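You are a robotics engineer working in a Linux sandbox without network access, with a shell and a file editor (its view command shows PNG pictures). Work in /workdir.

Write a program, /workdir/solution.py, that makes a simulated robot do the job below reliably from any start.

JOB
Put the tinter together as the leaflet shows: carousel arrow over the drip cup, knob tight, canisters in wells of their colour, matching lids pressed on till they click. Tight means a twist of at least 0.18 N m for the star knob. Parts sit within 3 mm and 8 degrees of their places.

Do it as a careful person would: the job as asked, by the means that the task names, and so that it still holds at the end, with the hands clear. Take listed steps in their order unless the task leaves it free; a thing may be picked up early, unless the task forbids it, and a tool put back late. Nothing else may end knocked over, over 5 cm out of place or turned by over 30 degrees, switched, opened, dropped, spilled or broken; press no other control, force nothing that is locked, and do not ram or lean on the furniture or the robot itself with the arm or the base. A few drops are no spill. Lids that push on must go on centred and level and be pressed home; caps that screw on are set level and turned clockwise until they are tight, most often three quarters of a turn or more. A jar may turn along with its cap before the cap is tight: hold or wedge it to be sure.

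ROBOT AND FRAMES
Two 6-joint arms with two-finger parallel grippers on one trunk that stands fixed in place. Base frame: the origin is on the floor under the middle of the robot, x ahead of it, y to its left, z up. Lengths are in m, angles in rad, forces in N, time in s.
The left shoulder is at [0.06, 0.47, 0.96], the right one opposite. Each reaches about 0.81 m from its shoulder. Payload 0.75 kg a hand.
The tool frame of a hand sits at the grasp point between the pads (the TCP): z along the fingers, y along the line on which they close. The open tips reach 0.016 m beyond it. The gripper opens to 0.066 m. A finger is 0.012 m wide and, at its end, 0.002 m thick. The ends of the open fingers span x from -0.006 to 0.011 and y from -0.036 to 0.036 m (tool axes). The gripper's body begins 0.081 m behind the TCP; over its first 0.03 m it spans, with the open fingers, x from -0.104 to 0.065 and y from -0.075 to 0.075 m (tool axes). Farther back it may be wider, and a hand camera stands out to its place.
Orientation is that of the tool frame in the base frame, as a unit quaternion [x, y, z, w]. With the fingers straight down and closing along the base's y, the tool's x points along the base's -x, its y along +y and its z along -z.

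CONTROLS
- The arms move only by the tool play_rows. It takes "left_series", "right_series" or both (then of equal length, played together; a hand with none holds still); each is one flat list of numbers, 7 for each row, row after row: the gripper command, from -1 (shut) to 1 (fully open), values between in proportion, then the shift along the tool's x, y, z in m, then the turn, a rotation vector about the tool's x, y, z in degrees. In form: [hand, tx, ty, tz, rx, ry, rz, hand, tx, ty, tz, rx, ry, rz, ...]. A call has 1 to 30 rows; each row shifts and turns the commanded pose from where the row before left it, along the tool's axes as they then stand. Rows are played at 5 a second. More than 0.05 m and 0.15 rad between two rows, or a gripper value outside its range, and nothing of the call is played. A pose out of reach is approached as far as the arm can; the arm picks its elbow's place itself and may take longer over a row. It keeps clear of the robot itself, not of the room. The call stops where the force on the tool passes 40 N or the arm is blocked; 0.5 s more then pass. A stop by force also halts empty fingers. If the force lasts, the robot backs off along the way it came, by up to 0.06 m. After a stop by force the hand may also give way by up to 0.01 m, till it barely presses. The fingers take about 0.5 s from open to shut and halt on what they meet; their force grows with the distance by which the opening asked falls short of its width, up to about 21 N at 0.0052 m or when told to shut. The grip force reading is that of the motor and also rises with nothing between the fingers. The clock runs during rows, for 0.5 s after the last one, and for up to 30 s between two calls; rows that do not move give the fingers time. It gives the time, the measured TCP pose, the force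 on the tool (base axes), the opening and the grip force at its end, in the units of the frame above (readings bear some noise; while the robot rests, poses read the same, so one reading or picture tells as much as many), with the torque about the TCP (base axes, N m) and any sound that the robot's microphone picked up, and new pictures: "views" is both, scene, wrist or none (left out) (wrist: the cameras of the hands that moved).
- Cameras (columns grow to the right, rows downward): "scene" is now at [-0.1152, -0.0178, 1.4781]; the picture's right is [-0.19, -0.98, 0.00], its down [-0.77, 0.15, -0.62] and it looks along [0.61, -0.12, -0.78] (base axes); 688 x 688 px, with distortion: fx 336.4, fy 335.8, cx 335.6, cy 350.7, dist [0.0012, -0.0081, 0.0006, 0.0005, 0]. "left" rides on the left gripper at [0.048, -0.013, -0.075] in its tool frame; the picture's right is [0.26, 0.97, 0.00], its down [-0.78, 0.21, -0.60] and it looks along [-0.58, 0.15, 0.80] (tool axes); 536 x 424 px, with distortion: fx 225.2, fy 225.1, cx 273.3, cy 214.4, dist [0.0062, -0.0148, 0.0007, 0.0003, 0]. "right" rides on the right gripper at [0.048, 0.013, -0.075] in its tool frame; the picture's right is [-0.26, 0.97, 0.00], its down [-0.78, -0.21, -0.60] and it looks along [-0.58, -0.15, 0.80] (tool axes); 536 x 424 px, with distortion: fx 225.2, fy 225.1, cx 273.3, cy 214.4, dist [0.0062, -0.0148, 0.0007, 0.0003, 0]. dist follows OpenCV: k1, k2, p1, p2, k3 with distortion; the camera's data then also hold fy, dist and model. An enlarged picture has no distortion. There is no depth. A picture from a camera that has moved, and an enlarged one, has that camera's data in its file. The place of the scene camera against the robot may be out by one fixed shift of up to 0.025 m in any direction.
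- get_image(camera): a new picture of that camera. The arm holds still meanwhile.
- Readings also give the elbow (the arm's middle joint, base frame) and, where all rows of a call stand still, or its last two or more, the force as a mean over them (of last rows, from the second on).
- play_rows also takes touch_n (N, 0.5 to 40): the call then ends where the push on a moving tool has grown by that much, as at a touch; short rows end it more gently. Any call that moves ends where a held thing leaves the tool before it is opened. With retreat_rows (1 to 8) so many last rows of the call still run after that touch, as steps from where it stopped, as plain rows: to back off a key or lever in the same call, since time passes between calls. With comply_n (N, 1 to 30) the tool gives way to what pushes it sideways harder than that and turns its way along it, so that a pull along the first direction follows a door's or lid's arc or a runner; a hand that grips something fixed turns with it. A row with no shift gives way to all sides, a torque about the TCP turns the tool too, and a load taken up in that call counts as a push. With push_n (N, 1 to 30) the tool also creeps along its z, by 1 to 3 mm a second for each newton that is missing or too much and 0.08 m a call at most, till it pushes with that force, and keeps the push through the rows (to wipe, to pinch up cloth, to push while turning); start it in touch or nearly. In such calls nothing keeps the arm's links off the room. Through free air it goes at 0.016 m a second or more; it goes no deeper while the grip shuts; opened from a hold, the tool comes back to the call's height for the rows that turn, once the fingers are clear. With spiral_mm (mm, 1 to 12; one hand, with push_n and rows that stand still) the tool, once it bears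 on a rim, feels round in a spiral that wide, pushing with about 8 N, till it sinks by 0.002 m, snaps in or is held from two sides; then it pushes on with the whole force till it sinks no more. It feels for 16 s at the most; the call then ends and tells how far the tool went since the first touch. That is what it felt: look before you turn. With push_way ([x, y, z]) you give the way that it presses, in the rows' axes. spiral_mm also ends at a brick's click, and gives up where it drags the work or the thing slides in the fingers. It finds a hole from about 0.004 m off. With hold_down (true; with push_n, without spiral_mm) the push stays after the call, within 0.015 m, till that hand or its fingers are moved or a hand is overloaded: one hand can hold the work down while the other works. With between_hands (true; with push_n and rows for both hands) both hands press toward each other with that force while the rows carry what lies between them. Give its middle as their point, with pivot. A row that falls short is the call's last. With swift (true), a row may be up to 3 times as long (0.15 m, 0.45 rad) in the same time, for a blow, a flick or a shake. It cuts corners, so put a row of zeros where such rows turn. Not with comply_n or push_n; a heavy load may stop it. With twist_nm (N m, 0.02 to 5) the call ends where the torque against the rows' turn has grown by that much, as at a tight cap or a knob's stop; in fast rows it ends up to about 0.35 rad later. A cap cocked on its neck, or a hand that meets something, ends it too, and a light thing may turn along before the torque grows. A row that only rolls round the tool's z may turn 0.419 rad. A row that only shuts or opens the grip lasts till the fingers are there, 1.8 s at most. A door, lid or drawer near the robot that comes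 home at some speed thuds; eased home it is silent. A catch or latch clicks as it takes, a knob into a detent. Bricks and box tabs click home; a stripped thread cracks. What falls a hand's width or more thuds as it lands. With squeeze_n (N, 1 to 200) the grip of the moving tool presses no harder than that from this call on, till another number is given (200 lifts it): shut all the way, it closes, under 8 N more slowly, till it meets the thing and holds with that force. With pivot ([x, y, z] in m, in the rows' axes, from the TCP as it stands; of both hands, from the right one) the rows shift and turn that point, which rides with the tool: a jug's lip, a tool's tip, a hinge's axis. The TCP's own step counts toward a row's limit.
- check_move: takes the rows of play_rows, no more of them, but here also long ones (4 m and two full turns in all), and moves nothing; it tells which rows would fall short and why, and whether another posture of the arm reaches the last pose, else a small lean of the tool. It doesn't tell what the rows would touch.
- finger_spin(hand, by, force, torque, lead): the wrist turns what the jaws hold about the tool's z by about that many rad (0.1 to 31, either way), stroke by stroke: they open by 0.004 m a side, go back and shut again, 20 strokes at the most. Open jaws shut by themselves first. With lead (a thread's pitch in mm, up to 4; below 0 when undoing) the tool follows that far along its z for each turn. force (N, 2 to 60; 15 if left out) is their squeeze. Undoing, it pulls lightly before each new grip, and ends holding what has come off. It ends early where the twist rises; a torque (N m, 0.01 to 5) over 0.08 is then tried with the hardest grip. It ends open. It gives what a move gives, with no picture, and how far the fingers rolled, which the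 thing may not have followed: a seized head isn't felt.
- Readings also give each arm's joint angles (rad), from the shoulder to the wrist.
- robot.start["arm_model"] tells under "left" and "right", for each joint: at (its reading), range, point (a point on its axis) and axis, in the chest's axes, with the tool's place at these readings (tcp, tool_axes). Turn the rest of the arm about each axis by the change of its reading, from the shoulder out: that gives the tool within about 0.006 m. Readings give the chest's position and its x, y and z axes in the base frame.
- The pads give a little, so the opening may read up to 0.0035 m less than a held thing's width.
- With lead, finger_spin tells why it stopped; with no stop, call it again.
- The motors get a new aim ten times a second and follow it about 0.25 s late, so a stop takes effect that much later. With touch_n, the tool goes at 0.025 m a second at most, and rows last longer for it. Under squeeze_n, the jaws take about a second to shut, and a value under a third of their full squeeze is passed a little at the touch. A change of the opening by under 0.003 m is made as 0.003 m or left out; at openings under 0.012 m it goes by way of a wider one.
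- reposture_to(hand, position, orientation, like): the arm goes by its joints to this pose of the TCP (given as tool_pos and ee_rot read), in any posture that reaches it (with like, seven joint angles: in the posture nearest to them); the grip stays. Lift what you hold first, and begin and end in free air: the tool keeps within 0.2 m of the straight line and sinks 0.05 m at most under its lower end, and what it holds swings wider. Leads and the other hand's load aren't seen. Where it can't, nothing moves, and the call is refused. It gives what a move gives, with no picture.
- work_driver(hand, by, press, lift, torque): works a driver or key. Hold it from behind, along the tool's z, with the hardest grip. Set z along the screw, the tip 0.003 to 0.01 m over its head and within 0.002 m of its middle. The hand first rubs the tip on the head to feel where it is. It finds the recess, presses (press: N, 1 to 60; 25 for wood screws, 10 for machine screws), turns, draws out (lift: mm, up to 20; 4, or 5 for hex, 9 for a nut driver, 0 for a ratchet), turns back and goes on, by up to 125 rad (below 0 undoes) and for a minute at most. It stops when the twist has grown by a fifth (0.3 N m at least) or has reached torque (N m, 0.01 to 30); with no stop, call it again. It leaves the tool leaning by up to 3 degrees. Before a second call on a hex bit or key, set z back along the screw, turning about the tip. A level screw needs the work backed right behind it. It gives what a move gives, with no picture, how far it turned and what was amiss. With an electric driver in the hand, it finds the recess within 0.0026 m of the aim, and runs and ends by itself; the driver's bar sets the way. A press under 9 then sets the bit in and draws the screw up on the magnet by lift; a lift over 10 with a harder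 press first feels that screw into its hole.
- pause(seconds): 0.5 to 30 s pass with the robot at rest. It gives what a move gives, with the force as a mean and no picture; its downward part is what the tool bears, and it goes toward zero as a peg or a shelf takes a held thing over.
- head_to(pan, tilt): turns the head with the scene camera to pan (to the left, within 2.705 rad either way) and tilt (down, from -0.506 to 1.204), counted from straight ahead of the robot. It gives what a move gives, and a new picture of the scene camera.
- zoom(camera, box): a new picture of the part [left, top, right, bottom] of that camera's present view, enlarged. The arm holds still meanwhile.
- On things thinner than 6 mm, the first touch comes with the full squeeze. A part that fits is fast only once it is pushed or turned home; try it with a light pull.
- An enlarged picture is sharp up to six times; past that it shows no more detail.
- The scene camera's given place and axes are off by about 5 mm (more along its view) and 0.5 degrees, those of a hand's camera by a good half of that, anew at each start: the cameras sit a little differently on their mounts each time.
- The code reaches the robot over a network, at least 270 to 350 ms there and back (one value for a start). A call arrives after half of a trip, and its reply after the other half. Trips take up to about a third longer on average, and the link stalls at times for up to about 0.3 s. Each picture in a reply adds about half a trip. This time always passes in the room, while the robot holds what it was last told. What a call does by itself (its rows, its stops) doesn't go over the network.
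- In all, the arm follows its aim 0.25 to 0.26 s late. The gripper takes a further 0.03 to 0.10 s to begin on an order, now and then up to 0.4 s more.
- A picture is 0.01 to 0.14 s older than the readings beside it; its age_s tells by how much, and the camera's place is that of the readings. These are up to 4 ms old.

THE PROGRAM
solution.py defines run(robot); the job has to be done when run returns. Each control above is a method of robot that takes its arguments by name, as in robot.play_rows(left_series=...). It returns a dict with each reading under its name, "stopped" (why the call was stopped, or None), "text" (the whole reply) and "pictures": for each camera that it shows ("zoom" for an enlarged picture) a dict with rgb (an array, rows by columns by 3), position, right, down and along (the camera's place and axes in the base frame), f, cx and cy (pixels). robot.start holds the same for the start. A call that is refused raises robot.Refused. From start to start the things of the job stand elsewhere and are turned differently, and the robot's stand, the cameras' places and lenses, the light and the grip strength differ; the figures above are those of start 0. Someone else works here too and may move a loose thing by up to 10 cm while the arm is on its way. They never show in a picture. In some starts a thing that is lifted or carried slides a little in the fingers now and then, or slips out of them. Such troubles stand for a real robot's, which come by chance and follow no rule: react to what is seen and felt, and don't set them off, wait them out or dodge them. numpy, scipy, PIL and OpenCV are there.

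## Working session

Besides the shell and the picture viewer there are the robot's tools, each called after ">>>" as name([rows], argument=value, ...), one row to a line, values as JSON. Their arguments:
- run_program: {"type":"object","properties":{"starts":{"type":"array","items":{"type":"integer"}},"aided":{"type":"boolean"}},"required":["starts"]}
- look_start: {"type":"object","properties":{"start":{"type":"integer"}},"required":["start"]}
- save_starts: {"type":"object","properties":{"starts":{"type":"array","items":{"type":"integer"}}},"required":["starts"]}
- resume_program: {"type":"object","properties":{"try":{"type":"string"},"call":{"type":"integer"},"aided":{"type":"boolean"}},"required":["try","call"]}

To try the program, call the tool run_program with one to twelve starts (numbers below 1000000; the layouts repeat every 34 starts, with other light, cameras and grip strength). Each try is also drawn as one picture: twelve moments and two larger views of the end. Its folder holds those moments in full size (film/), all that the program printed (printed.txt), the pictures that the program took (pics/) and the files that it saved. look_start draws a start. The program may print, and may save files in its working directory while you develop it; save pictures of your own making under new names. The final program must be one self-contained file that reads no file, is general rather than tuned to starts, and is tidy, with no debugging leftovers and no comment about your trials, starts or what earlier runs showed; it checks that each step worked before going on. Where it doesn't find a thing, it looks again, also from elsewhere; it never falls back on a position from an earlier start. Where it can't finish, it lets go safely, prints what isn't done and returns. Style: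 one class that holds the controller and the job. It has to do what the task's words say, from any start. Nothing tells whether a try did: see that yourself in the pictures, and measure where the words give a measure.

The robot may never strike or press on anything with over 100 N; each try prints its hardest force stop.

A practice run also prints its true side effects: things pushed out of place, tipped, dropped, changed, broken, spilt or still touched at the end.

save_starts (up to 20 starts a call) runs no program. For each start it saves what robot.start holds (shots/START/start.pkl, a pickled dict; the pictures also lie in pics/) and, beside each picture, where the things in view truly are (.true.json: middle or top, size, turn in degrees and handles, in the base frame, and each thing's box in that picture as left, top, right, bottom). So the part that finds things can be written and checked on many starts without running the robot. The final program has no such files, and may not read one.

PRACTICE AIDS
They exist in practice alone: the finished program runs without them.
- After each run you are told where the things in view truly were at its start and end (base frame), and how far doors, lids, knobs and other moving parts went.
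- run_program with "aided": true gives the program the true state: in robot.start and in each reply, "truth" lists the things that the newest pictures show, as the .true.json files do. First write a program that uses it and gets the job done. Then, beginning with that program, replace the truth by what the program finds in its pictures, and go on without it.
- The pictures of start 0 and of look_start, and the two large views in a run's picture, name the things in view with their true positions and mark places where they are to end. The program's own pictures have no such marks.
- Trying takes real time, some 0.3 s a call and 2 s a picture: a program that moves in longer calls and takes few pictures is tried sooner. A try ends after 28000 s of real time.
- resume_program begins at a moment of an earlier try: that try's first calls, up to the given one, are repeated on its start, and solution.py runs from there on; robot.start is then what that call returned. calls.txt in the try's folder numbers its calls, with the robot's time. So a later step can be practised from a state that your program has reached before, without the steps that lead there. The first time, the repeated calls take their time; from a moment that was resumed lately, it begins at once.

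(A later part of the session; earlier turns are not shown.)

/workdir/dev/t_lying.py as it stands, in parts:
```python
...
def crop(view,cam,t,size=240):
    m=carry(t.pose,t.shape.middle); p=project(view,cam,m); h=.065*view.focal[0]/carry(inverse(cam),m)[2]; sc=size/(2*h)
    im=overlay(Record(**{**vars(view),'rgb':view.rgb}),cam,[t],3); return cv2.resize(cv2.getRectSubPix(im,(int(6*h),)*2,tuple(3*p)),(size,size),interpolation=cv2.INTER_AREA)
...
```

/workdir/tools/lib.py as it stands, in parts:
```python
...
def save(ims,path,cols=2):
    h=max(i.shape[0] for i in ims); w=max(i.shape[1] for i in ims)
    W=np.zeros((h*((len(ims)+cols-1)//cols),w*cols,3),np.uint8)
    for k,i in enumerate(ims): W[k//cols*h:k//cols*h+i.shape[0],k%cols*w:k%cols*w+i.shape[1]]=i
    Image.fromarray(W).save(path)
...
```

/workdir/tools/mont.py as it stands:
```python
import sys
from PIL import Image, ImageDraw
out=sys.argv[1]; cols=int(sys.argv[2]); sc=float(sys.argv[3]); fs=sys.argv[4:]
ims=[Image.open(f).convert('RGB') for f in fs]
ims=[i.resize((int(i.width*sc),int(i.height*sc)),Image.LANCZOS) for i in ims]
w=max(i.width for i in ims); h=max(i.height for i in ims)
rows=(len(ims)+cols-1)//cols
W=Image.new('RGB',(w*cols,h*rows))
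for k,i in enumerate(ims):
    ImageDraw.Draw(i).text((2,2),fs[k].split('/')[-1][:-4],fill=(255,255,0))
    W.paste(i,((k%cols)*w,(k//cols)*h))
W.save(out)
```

View /tmp/ends_046.png

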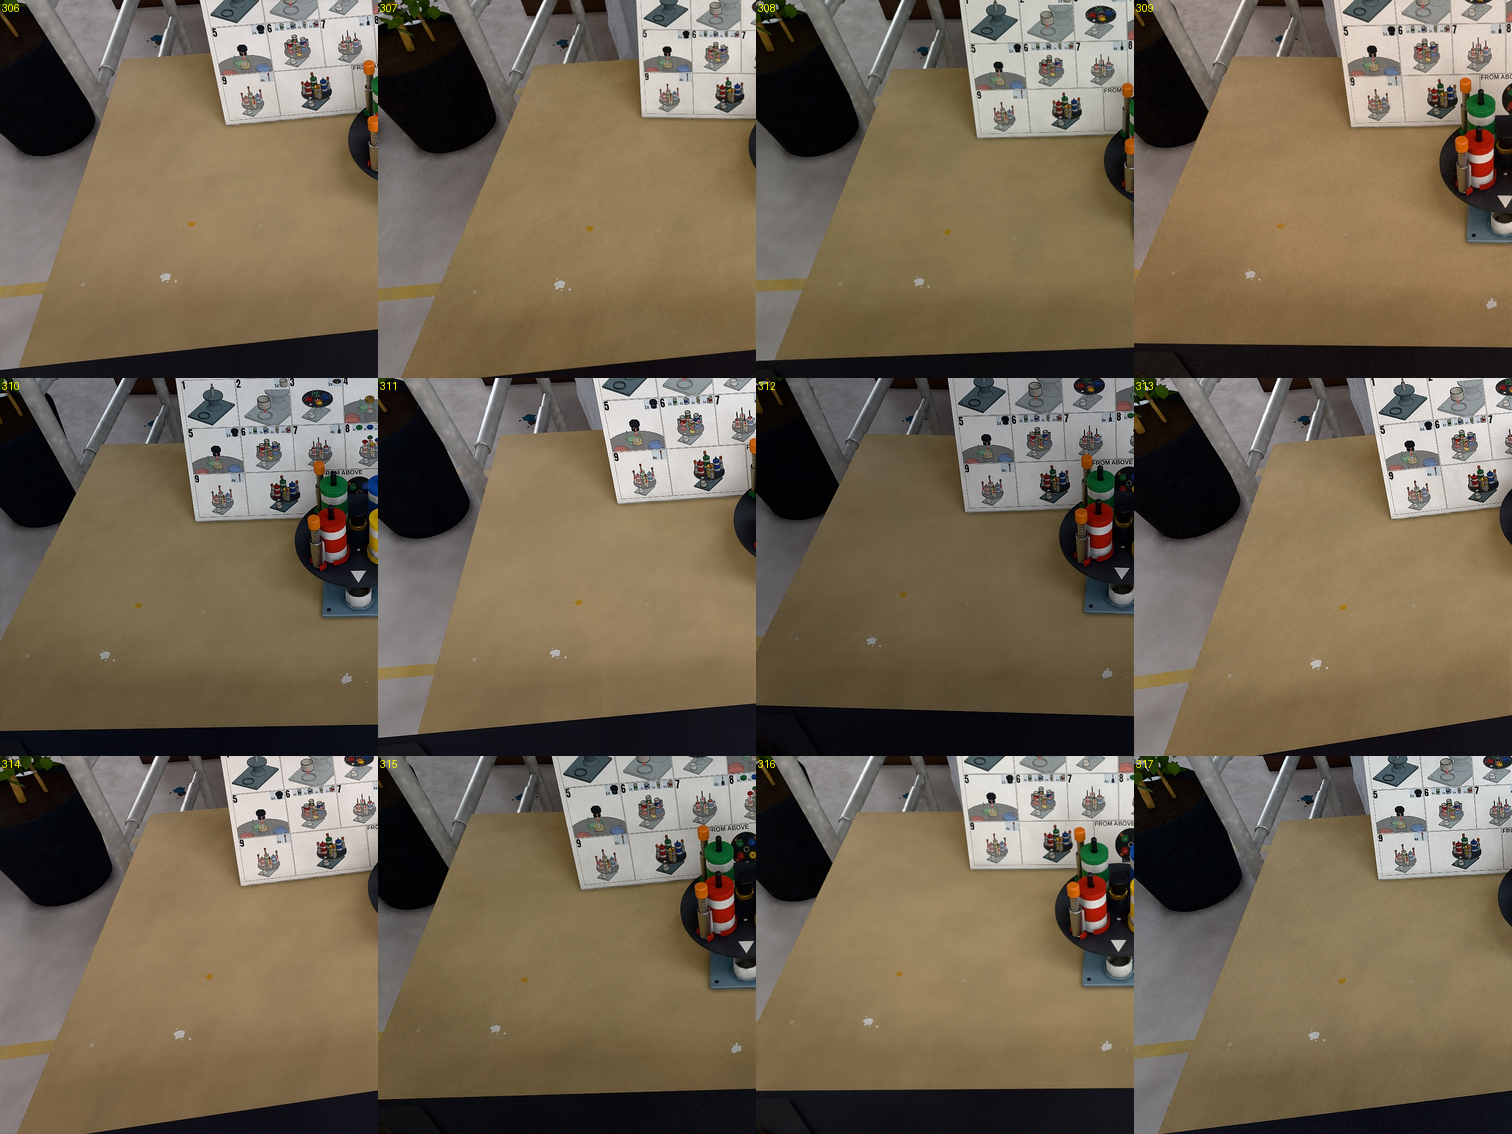

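```bash
cd /workdir && python - <<'E'
import glob, json, os, numpy as np
from PIL import Image
for s in range(306,318):
    fs=sorted(glob.glob(f'runs/046_start{s}/pics/*_zoom.png'), key=lambda f:int(os.path.basename(f).split('_')[0]))[-3:]
    best=None
    for f in fs:
        a=np.asarray(Image.open(f).convert('RGB')).astype(int)
        m=((a[...,2]>a[...,0]+60)&(a[...,2]>a[...,1]+25))|((a[...,0]>a[...,1]+110)&(a[...,0]>a[...,2]+110)&(a[...,1]<60))
        ys,xs=np.nonzero(m)
        if best is None or len(xs)>best[0]: best=(len(xs),f,np.median(xs) if len(xs) else 0,np.median(ys) if len(ys) else 0)
    _,f,x,y=best
    x=int(np.clip(x,160,688-160)); y=int(np.clip(y,170,688-190))
    Image.open(f).crop((x-160,y-170,x+160,y+190)).save(f'/tmp/ends/{s}.png')
    print(s,f,x,y)
E
python tools/mont.py /tmp/ends_046.png 4 1.2 /tmp/ends/3*.png
```

```text
306 runs/046_start306/pics/872_zoom.png 361 227
307 runs/046_start307/pics/882_zoom.png 403 235
308 runs/046_start308/pics/950_zoom.png 400 220
309 runs/046_start309/pics/930_zoom.png 284 239
310 runs/046_start310/pics/964_zoom.png 318 211
311 runs/046_start311/pics/876_zoom.png 376 219
312 runs/046_start312/pics/1000_zoom.png 356 183
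313 runs/046_start313/pics/883_zoom.png 389 233
314 runs/046_start314/pics/955_zoom.png 375 255
315 runs/046_start315/pics/912_zoom.png 327 195
316 runs/046_start316/pics/942_zoom.png 271 224
317 runs/046_start317/pics/1009_zoom.png 390 221
```

View /tmp/ends_046.png

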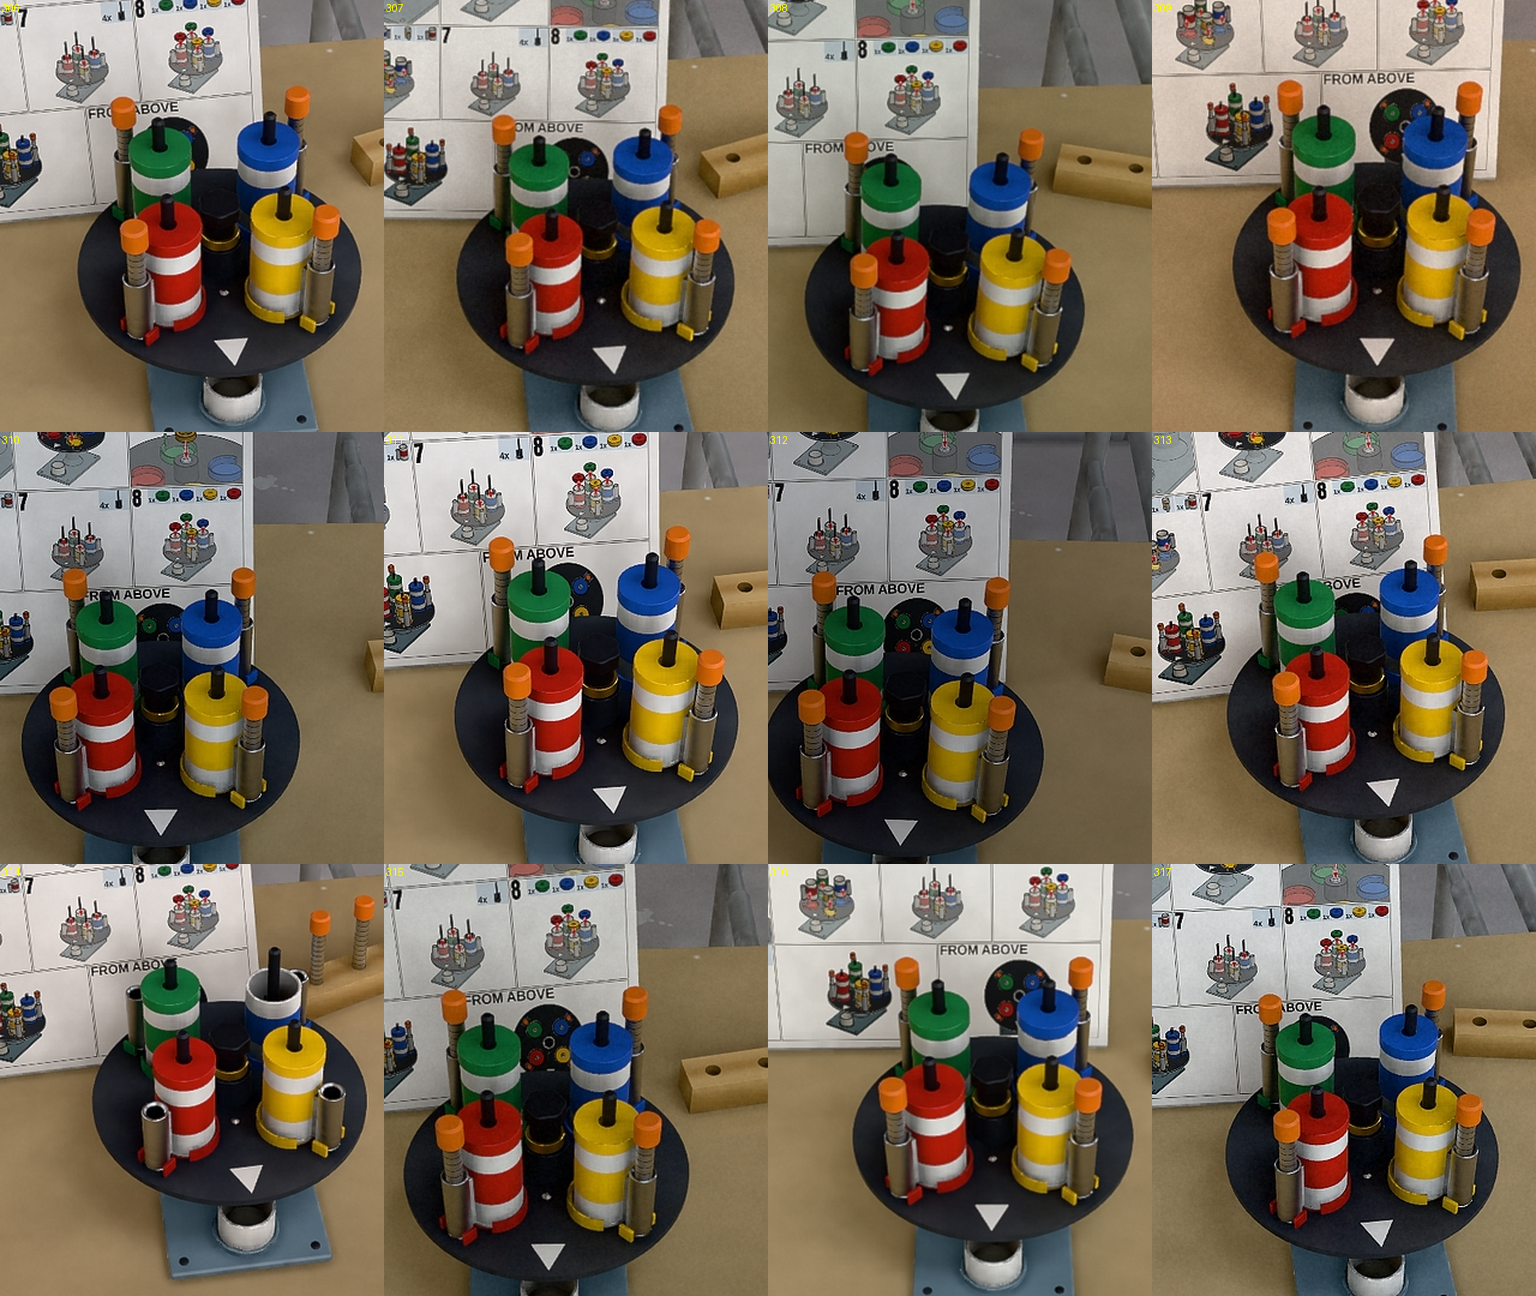

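```bash
cd /workdir && cp solution.py /tmp/solution_046.py && cp -r src /tmp/src_046 && cat src/a_head.py src/e_arm.py src/f_plan.py
```

```text
"""Assembles the carousel tinter.

The scene camera maps the table by fitting edge models of the parts to its pictures. Each part is
taken with a leaning hand whose camera looks straight down past the fingers; that camera measures
the held part against its seat, so the arm's own errors drop out.
"""
from contextlib import suppress
from itertools import combinations, islice, product
from types import SimpleNamespace as Record

import cv2
import numpy as np
from scipy.linalg import block_diag
from scipy.ndimage import distance_transform_edt
from scipy.spatial import ConvexHull
from scipy.spatial.transform import Rotation

MM = 1e-3
DEG = np.pi / 180
TABLE_Z, TABLE_HALF_WIDTH = 0.74, 0.6
UP = np.array([0.0, 0.0, 1.0])
HEADINGS = np.arange(0, 360, 10) * DEG


# ---------------------------------------------------------------- poses

def pose(position=(0, 0, 0), turn=None):
    """4 x 4 pose from a position and a rotation matrix."""
    out = np.eye(4)
    out[:3, 3] = position
    if turn is not None:
        out[:3, :3] = turn
    return out


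def rotation(vector):
    return cv2.Rodrigues(np.asarray(vector, float))[0]


def about_y(angle):
    c, s = np.cos(angle), np.sin(angle)
    return np.array([[c, 0, s], [0, 1, 0], [-s, 0, c]])


def about_z(angle):
    c, s = np.cos(angle), np.sin(angle)
    return np.array([[c, -s, 0], [s, c, 0], [0, 0, 1]])


def rotation_vector(matrix):
    return Rotation.from_matrix(matrix[:3, :3]).as_rotvec()


def upright(position, yaw=0.0):
    return pose(position, about_z(yaw))


def inverse(frame):
    return pose(-frame[:3, :3].T @ frame[:3, 3], frame[:3, :3].T)


def carry(frame, points):
    return np.asarray(points) @ frame[:3, :3].T + frame[:3, 3]


def nudged(frame, step, pivot=None):
    """The pose turned by step[3:] about the pivot (its own origin by default), shifted by step[:3]."""
    pivot = frame[:3, 3] if pivot is None else pivot
    turn = rotation(step[3:])
    return pose(pivot + turn @ (frame[:3, 3] - pivot) + step[:3], turn @ frame[:3, :3])


def shifted(frame, shift):
    return pose(frame[:3, 3] + shift, frame[:3, :3])


def spun(frame, angle):
    """The pose turned about its own z."""
    return frame @ upright([0, 0, 0], angle)


def step_between(start, goal):
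    """The step for which nudged(start, step) is the goal."""
    return np.r_[goal[:3, 3] - start[:3, 3], rotation_vector(goal[:3, :3] @ start[:3, :3].T)]


def stands(frame):
    return frame[2, 2] > 0.9


def lies(frame):
    return abs(frame[2, 2]) < 0.5


def roll_of(frame):
    """How far a lying frame is rolled about its z from where its x points down."""
    return np.arctan2(frame[2, 1], -frame[2, 0])


def wrapped(angle, period=2 * np.pi):
    return (angle + period / 2) % period - period / 2


def spread(x, y, z, roll, pitch, yaw, axes=np.eye(3), lever=np.zeros(3)):
    """Root of a pose's covariance, from standard deviations in mm and degrees along the axes.

    The lever leads from the point about which it may turn to its origin."""
    root = block_diag(axes, axes) * [x * MM, y * MM, z * MM, roll * DEG, pitch * DEG, yaw * DEG]
    root[:3] += np.cross(root[3:].T, lever).T
    return root


FIXED = spread(0, 0, 0, 0, 0, 0)

# ---------------------------------------------------------------- arm geometry

SOFTNESS = np.array([15, 2.8, 3.0, 14, 8, 0]) * 1e-3
FRICTION = np.array([5, 3, 7, 2.4, 1.9, 4.7]) * 1e-3
FIRST_DOUBT = block_diag(np.eye(6) * 2.3 * DEG, spread(14, 14, 5, .7, .7, .7), spread(1.5, 1.5, 1.5, .7, .7, .7)) ** 2
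DRIFT = block_diag(np.eye(6) * 0.04 * DEG, spread(.5, .5, .4, 0, 0, 0), spread(0, 0, 0, .08, .08, .08)) ** 2


def leaning(heading, lean):
    """Tool axes for fingers that lean out toward the heading and close level, the camera on top."""
    return about_z(heading + np.pi) @ about_y(np.pi + lean)


def linkage(model, chest):
    """Lengths and limits of an arm from the robot's own model; its dummy third joint is left out."""
    points, at = np.array(model['point']), model['at']
    upper = points[3] - points[1]
    return Record(shoulder=points[1] + chest, sense=np.sign(model['axis'][0][2]), upper=np.linalg.norm(upper),
                  crook=np.arcsin(np.cross(UP, upper) @ model['axis'][1] / np.linalg.norm(upper)) - at[1],
                  fore=np.linalg.norm(points[5] - points[3]), hand=np.linalg.norm(model['tcp'] - points[5]),
                  limits=np.delete(model['range'], 2, 0))


def forward(link, q):
    """Tool pose, elbow and wrist for six joint angles."""
    waist = about_z(link.sense * q[0])
    elbow = link.shoulder + waist @ about_y(q[1] + link.crook) @ UP * link.upper
    fore = waist @ about_y(q[1] + q[2])
    wrist = elbow + fore @ UP * link.fore
    axes = fore @ about_z(link.sense * q[3]) @ about_y(q[4]) @ about_z(link.sense * q[5])
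    return pose(wrist + axes @ UP * link.hand, axes), elbow, wrist


def joints_for(link, tool):
    """Joint angles for a tool pose, one set for each way to hold the wrist; none if it is out of reach."""
    reach = tool[:3, 3] - tool[:3, 2] * link.hand - link.shoulder
    span = np.linalg.norm(reach)
    if not 0.12 < span < link.upper + link.fore:
        return []
    waist, slope = np.arctan2(reach[1], reach[0]), np.arccos(reach[2] / span)
    upper = slope - np.arccos((span ** 2 + link.upper ** 2 - link.fore ** 2) / (2 * span * link.upper))
    fore = slope + np.arccos((span ** 2 + link.fore ** 2 - link.upper ** 2) / (2 * span * link.fore))
    rest = (about_z(waist) @ about_y(fore)).T @ tool[:3, :3]
    rolls = link.sense * np.array([np.arctan2(rest[1, 2], rest[0, 2]), np.arctan2(rest[2, 1], -rest[2, 0])])
    start = [link.sense * waist, upper - link.crook, fore - upper + link.crook]
    pitch = np.arccos(np.clip(rest[2, 2], -1, 1))
    return [np.array([*start, rolls[0], pitch, rolls[1]]),
            np.array([*start, wrapped(rolls[0] + np.pi), -pitch, wrapped(rolls[1] + np.pi)])]


def nearest(postures, like):
    if not postures:
        raise RuntimeError('a pose is out of reach')
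    return min((like + wrapped(q - like) for q in postures), key=lambda q: np.abs(q - like).sum())


def divided(stops, pitch):
    """Joint angles on the way through the stops, the first left out, no farther apart than the pitch."""
    return [q for a, b in zip(stops, stops[1:]) for q in np.linspace(a, b, int(np.abs(b - a).max() / pitch) + 2)[1:]]


def true_tool(arm, q, error=None):
    """Where the tool truly is at these readings, given the errors of the joints, the mounting and the hand."""
    error = arm.error if error is None else error
    return nudged(forward(arm.link, q + error[:6])[0], error[6:12], arm.link.shoulder) @ nudged(np.eye(4), error[12:])


def readings_for(arm, tool):
    """The joint readings at which the tool truly has this pose."""
    mounting = nudged(np.eye(4), arm.error[6:12], arm.link.shoulder)
    nominal = inverse(mounting) @ tool @ inverse(nudged(np.eye(4), arm.error[12:]))
    return [q - arm.error[:6] for q in joints_for(arm.link, nominal)]


def calibrate(arm, slopes, camera, covariance):
    """Kalman update of the arm's errors from where its camera was found to be."""
    expected = slopes @ arm.doubt @ slopes.T
    gain = arm.doubt @ slopes.T @ np.linalg.inv(expected)
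    for _ in range(3):
        arm.error = arm.error + gain @ step_between(true_tool(arm, arm.joints) @ arm.mount, camera)
    arm.doubt = arm.doubt - gain @ (expected - covariance) @ gain.T


def give_and_friction(link, q, load):
    """How far the soft joints give under gravity and a load on the tool, and how far friction holds them back."""
    def energy(angles):
        tool, elbow, wrist = forward(link, angles)
        hand = 0.8 * (wrist[2] + 0.08 * tool[2, 2]) + 0.12 * carry(tool, (-0.05, 0, -0.11))[2]
        return 9.81 * (0.75 * elbow[2] + 0.35 * wrist[2] + hand) + load * tool[2, 3]

    torques = (energy(q) - np.array([energy(q + change) for change in 1e-4 * np.eye(6)])) / 1e-4
    return SOFTNESS * torques, FRICTION + [0, 1.27e-3 * abs(torques[1]), 0, 0, 0, 0]


def strain(link, q, load):
    """A cost for nearing the torque, about 12 N m, at which the shoulder can no longer lift."""
    return (max(abs(give_and_friction(link, q, load)[0][1]) / SOFTNESS[1] - 11, 0) / 0.35) ** 2


def awkwardness(link, q):
    """A cost for nearness to joint limits, a straight elbow or a straight wrist; infinite if too near."""
    margins = np.minimum(q - link.limits[:, 0], link.limits[:, 1] - q)
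    margins = np.r_[margins - 0.06, q[2] - link.crook - 0.3, abs(q[4]) - 0.2]
    return np.sum((0.08 / (margins + 0.04)) ** 2) if margins.min() > 0 else np.inf


# ---------------------------------------------------------------- room for the hand

def skin(corners, pitch):
    """Points over the faces of the convex solid round the corners (mm)."""
    points = []
    for triangle in corners[ConvexHull(corners).simplices]:
        count = int(np.ptp(triangle, axis=0).max() / pitch * 2) + 1
        points += [np.array([i, j, count - i - j]) @ triangle / count
                   for i in range(count + 1) for j in range(count + 1 - i)]
    cells = np.unique(np.round(np.array(points) / pitch), axis=0, return_index=True)[1]
    return np.vstack([corners, np.array(points)[cells]]) * MM


FINGER_SKIN = np.vstack([skin(FINGER, 9), skin(KNUCKLE, 14)])
HAND_SKIN = np.vstack([skin(np.array(list(product(*sides)), float), 16) for sides in (
    [(-35, 35), (-85, 85), (-130, -68)], [(-104, -30), (-30, 30), (-140, -81)], [(30, 65), (-40, 40), (-115, -75)])])
PAD, FINGERTIP = np.array([4, 0, 10]) * MM, FINGER[0] * MM


def hand_points(arm, q, opening):
    """Points (x, y, z, radius) that fill out the hand and the forearm.

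    The fingertips count as a little higher than they are: they are meant to come near what a part stands on."""
    tool = true_tool(arm, q)
    fingers = np.vstack([(FINGER_SKIN + [0, opening / 2, 0]) * [1, side, 1] for side in (1, -1)])
    raised = np.outer(np.clip(0.4 * fingers[:, 2] + 4 * MM, 0, 8 * MM), UP)
    points = np.vstack([carry(tool, fingers) + raised, carry(tool, HAND_SKIN)])
    _, elbow, wrist = forward(arm.link, q + arm.error[:6])
    limb = np.vstack([np.linspace(elbow, wrist, 9), np.linspace(wrist, carry(tool, [0, 0, -0.13]), 3)])
    return np.vstack([np.c_[points, np.zeros(len(points))], np.c_[limb, np.full(len(limb), 0.045)]])


def gaps_to(bodies, points):
    """The least distance of the points (x, y, z, radius) from each body, and last from the table.

    The room under the carousel counts as taken, since hands come from above."""
    places, radii = points[:, :3], points[:, 3]
    gaps = np.full(len(bodies), 0.05)
    for index, thing in enumerate(bodies):
        local = carry(inverse(thing.pose), places)
        near = np.all(np.abs(local - thing.shape.middle) < thing.shape.half + 0.05 + radii[:, None], 1)
        if near.any():
            x, y, z = local[near].T[:, :, None]
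            cx, cy, r0, z0, r1, z1 = thing.shape.faces[thing.shape.faces[:, 5] > thing.shape.faces[:, 3], :6].T
            below = z0 - z - (0.07 if thing.kind == 'carousel' else 0)
            apart = [np.maximum(np.hypot(x - cx, y - cy) - np.maximum(r0, r1), np.maximum(below, z - z1))]
            apart += [np.max(local[near] @ normals.T - offsets, 1)[:, None]
                      for normals, offsets, _ in thing.shape.prisms]
            gaps[index] = min(0.05, np.min(np.hstack(apart).min(1) - radii[near]))
    return np.r_[gaps, np.min(places[:, 2] - radii) - TABLE_Z]


# ---------------------------------------------------------------- choosing grasps

LEANS, EITHER_LEAN = np.arange(0, 61, 10) * DEG, np.arange(-60, 61, 10) * DEG
STEEP_LEANS, ANY_LEAN = np.array([-50, -40, 40, 50]) * DEG, HEADINGS - 170 * DEG
SHOVING_LEANS = np.array([-55, -45, -30, -10, 10, 30, 40]) * DEG
HOVER, LIFT, RACK_DEPTH, KNOB_PITCH, LID_SNAP = 20 * MM, 45 * MM, 24 * MM, 1.25 * MM, 3 * MM
WAYSIDE = (0.3, 0.0)
STOCK = {'carousel': 1, 'base': 1, 'leaflet': 1,
         **{f'{paint} {kind}': 1 for kind in ('canister', 'lid') for paint in WELL_ANGLES},
         'cup': 1, 'stirrer': 4, 'plunger': 4, 'knob': 1, 'spacer': 1}
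STEPS = [
    [('cup', 'base')],
    [('carousel', 'base')],
    [('spacer', 'carousel')],
    [('knob', 'base')],
    [(paint + ' canister', 'carousel') for paint in WELL_ANGLES],
    [('stirrer', paint + ' canister') for paint in WELL_ANGLES],
    [(paint + ' lid', paint + ' canister') for paint in WELL_ANGLES],
    [('plunger', paint + ' canister') for paint in WELL_ANGLES]]
LOOSE, SEATED, UNSURE = spread(1.2, 1.2, 0, 0, 0, 3), spread(.5, .5, 0, 0, 0, .5), spread(1, 1, 2, 1, 1, 1)


def is_loose(thing):
    """Whether this is a part that has yet to be fitted."""
    return thing.kind in HANDLING and (thing.seat is None or thing.seat.wayside)


def shows(thing):
    """Whether pictures can tell if this is in its place; the black parts show too little in their seats."""
    return not (thing.seat and thing.kind in ('knob', 'stirrer'))


def is_watched(thing):
    """Whether this is a part that may get out of place and that shows well enough to tell."""
    return is_loose(thing) and shows(thing) or thing.kind in ('canister', 'lid', 'plunger')


def play_of(thing):
    """How far a thing may be from where the map has it; a stirrer shows too little in its canister to be corrected."""
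    if thing.kind == 'trunk' or thing.kind == 'stirrer' and thing.seat:
        return FIXED
    if thing.seat:
        return UNSURE if thing.seat.wayside and thing.kind != 'plunger' and shows(thing) else SEATED
    if lies(thing.pose):
        return tumbled(thing) / 2
    return SEATED if thing.kind == 'base' else LOOSE


def grasp_on(part, lean, heading):
    """The tool's pose in the frame of the part that it holds."""
    axes = leaning(heading, lean)
    return pose(part.handling.height * UP - axes @ PAD, axes)


def grasps_at(arm, part, frame, rise, obstacles, leans=LEANS):
    """Rows (cost, lean, heading, six joints) for the ways to hold a part at the frame and to lift it by rise."""
    rows = []
    obstacles = [other for other in obstacles
                 if np.linalg.norm(other.pose[:2, 3] - frame[:2, 3]) < 0.25 + other.shape.reach]
    for lean, heading in product(leans, HEADINGS):
        tool = frame @ grasp_on(part, lean, heading)
        slant, roll = np.arccos(np.clip(-tool[2, 2], -1, 1)), np.arcsin(abs(tool[2, 1]) * 0.999)
        if slant > 65 * DEG or roll > 35 * DEG:
            continue
        high = readings_for(arm, shifted(tool, rise * UP))
        for q in readings_for(arm, tool) if high else []:
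            cost = max(awkwardness(arm.link, q), awkwardness(arm.link, nearest(high, q)))
            if cost < np.inf:
                gaps = gaps_to(obstacles, hand_points(arm, q, part.handling.opening))
                if gaps.min() > 3 * MM:
                    cost += np.sum((7 * MM / gaps) ** 2) + strain(arm.link, q, part.handling.weight)
                    cost += ((slant - 30 * DEG) / (25 * DEG)) ** 2 + (roll / (15 * DEG)) ** 2
                    rows.append([cost, lean, heading, *q])
    return np.array(rows).reshape(-1, 9)


def best_pair(takes, puts, period):
    """The cheapest way to take a part that also serves to put it down: cost, take, put.

    Without a period the part may be put down at any turn."""
    if not len(takes) or not len(puts):
        return np.inf, None, None
    change = takes[:, None] - puts
    costs = takes[:, :1] + puts[:, 0] + 0.15 * np.sum(change[..., 6:] ** 2, -1)
    costs[np.abs(change[..., 1]) > DEG] = np.inf
    if period:
        costs[np.abs(wrapped(change[..., 2])) > DEG] = np.inf
    take, put = np.unravel_index(costs.argmin(), costs.shape)
    return costs[take, put], takes[take], puts[put]


def cheapest(moves):
    return min(moves, key=lambda move: move.cost, default=Record(cost=np.inf))


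def seat_on(host, name):
    """Where a part of this name comes to rest on its host before it is fastened, and how deep it enters there."""
    kind, angle = name.split()[-1], WELL_ANGLES.get(name.split()[0], 0)
    place = {'cup': (RING_OFFSET, 0, 8), 'carousel': (0, 0, 70), 'spacer': (0, 0, 34), 'knob': (0, 0, 120.4),
             'canister': (WELL_RADIUS * np.cos(angle), WELL_RADIUS * np.sin(angle), 6.4),
             'stirrer': (0, 0, 4), 'lid': (0, 0, 70.8), 'plunger': (BARREL_OFFSET, 0, 3)}[kind]
    local = upright(np.array(place) * MM, angle * (kind == 'canister'))
    return Record(wayside=False, host=host, local=local, mouths=HANDLING[kind].mouths, depth=HANDLING[kind].mouths[0])


def perch(seat):
    """The same seat for a part that does not count as fitted there."""
    return Record(**{**vars(seat), 'wayside': True})


def seat_at(frame, depth=0.0):
    """A place on the table, or this deep in the rack, where a part rests for a while."""
    return Record(wayside=True, host=None, local=frame, mouths=[depth] if depth else [], depth=depth)


def home_of(part):
    """The seat that a part has now."""
    return part.seat or seat_at(part.pose, RACK_DEPTH * (part.kind == 'plunger' and stands(part.pose)))


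def lift_for(part):
    """How high a part has to be lifted to come well clear of its seat."""
    return max(LIFT, home_of(part).depth + HOVER)


def pose_of(seat):
    return seat.local if seat.host is None else seat.host.pose @ seat.local


def finished_top(base):
    """The carousel and what stands on it, as they will be at the end."""
    def seated(name, host):
        return body(name, pose_of(seat_on(host, name)))

    bodies = [seated('carousel', base)]
    for paint in WELL_ANGLES:
        canister = seated(paint + ' canister', bodies[0])
        bodies += [canister] + [seated(name, canister) for name in ('stirrer', paint + ' lid', 'plunger')]
    return bodies


def rim_points(part, frame):
    """Points (x, y, z, radius) along the edges of the part at this pose."""
    points = carry(frame, np.vstack([outline(part.shape, eye, 10 * MM)[0] for eye in np.eye(3)[:2]]))
    return np.c_[points, np.zeros(len(points))]


def shoves(part):
    """Yields strokes of a fingertip along the table: start, end, and the pose in which each should leave the part."""
    walls = ConvexHull(rim_points(part, part.pose)[:, :2]).equations
    middle, radius = carry(part.pose, part.shape.middle), part.shape.reach / 2
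    for heading, share in product(HEADINGS[::2], (-0.8, 0, 0.8) if lies(part.pose) else [0]):
        way, motion = about_z(heading)[:, 0], np.eye(4)
        aim = middle + share * part.shape.half[2] * part.pose[:3, 2]
        tips = [*aim[:2], TABLE_Z] + np.outer(np.arange(-0.2, 0.1, 2 * MM), way)
        tips = tips[np.argmax(np.max(tips[:, :2] @ walls[:, :2].T + walls[:, 2], 1) < 14 * MM):][:46]
        for count, tip in enumerate(tips):
            gaps, centre = walls @ [*carry(inverse(motion), tip)[:2], 1], carry(motion, middle)
            force = (way - motion[:3, :2] @ walls[gaps.argmax(), :2]) / 2
            moment = np.cross(tip - centre, force)[2] / radius
            step = np.r_[force, 0, 0, moment / radius] * max(4 * MM - gaps.max(), 0) / (1 + moment ** 2)
            motion = nudged(motion, step, centre)
            if count in (25, 45):
                yield tips[0], tip, motion @ part.pose


def footprint(part):
    """The radius within which a standing part stays, however it is turned."""
    return np.max(np.abs(part.shape.middle[:2]) + part.shape.half[:2])
```

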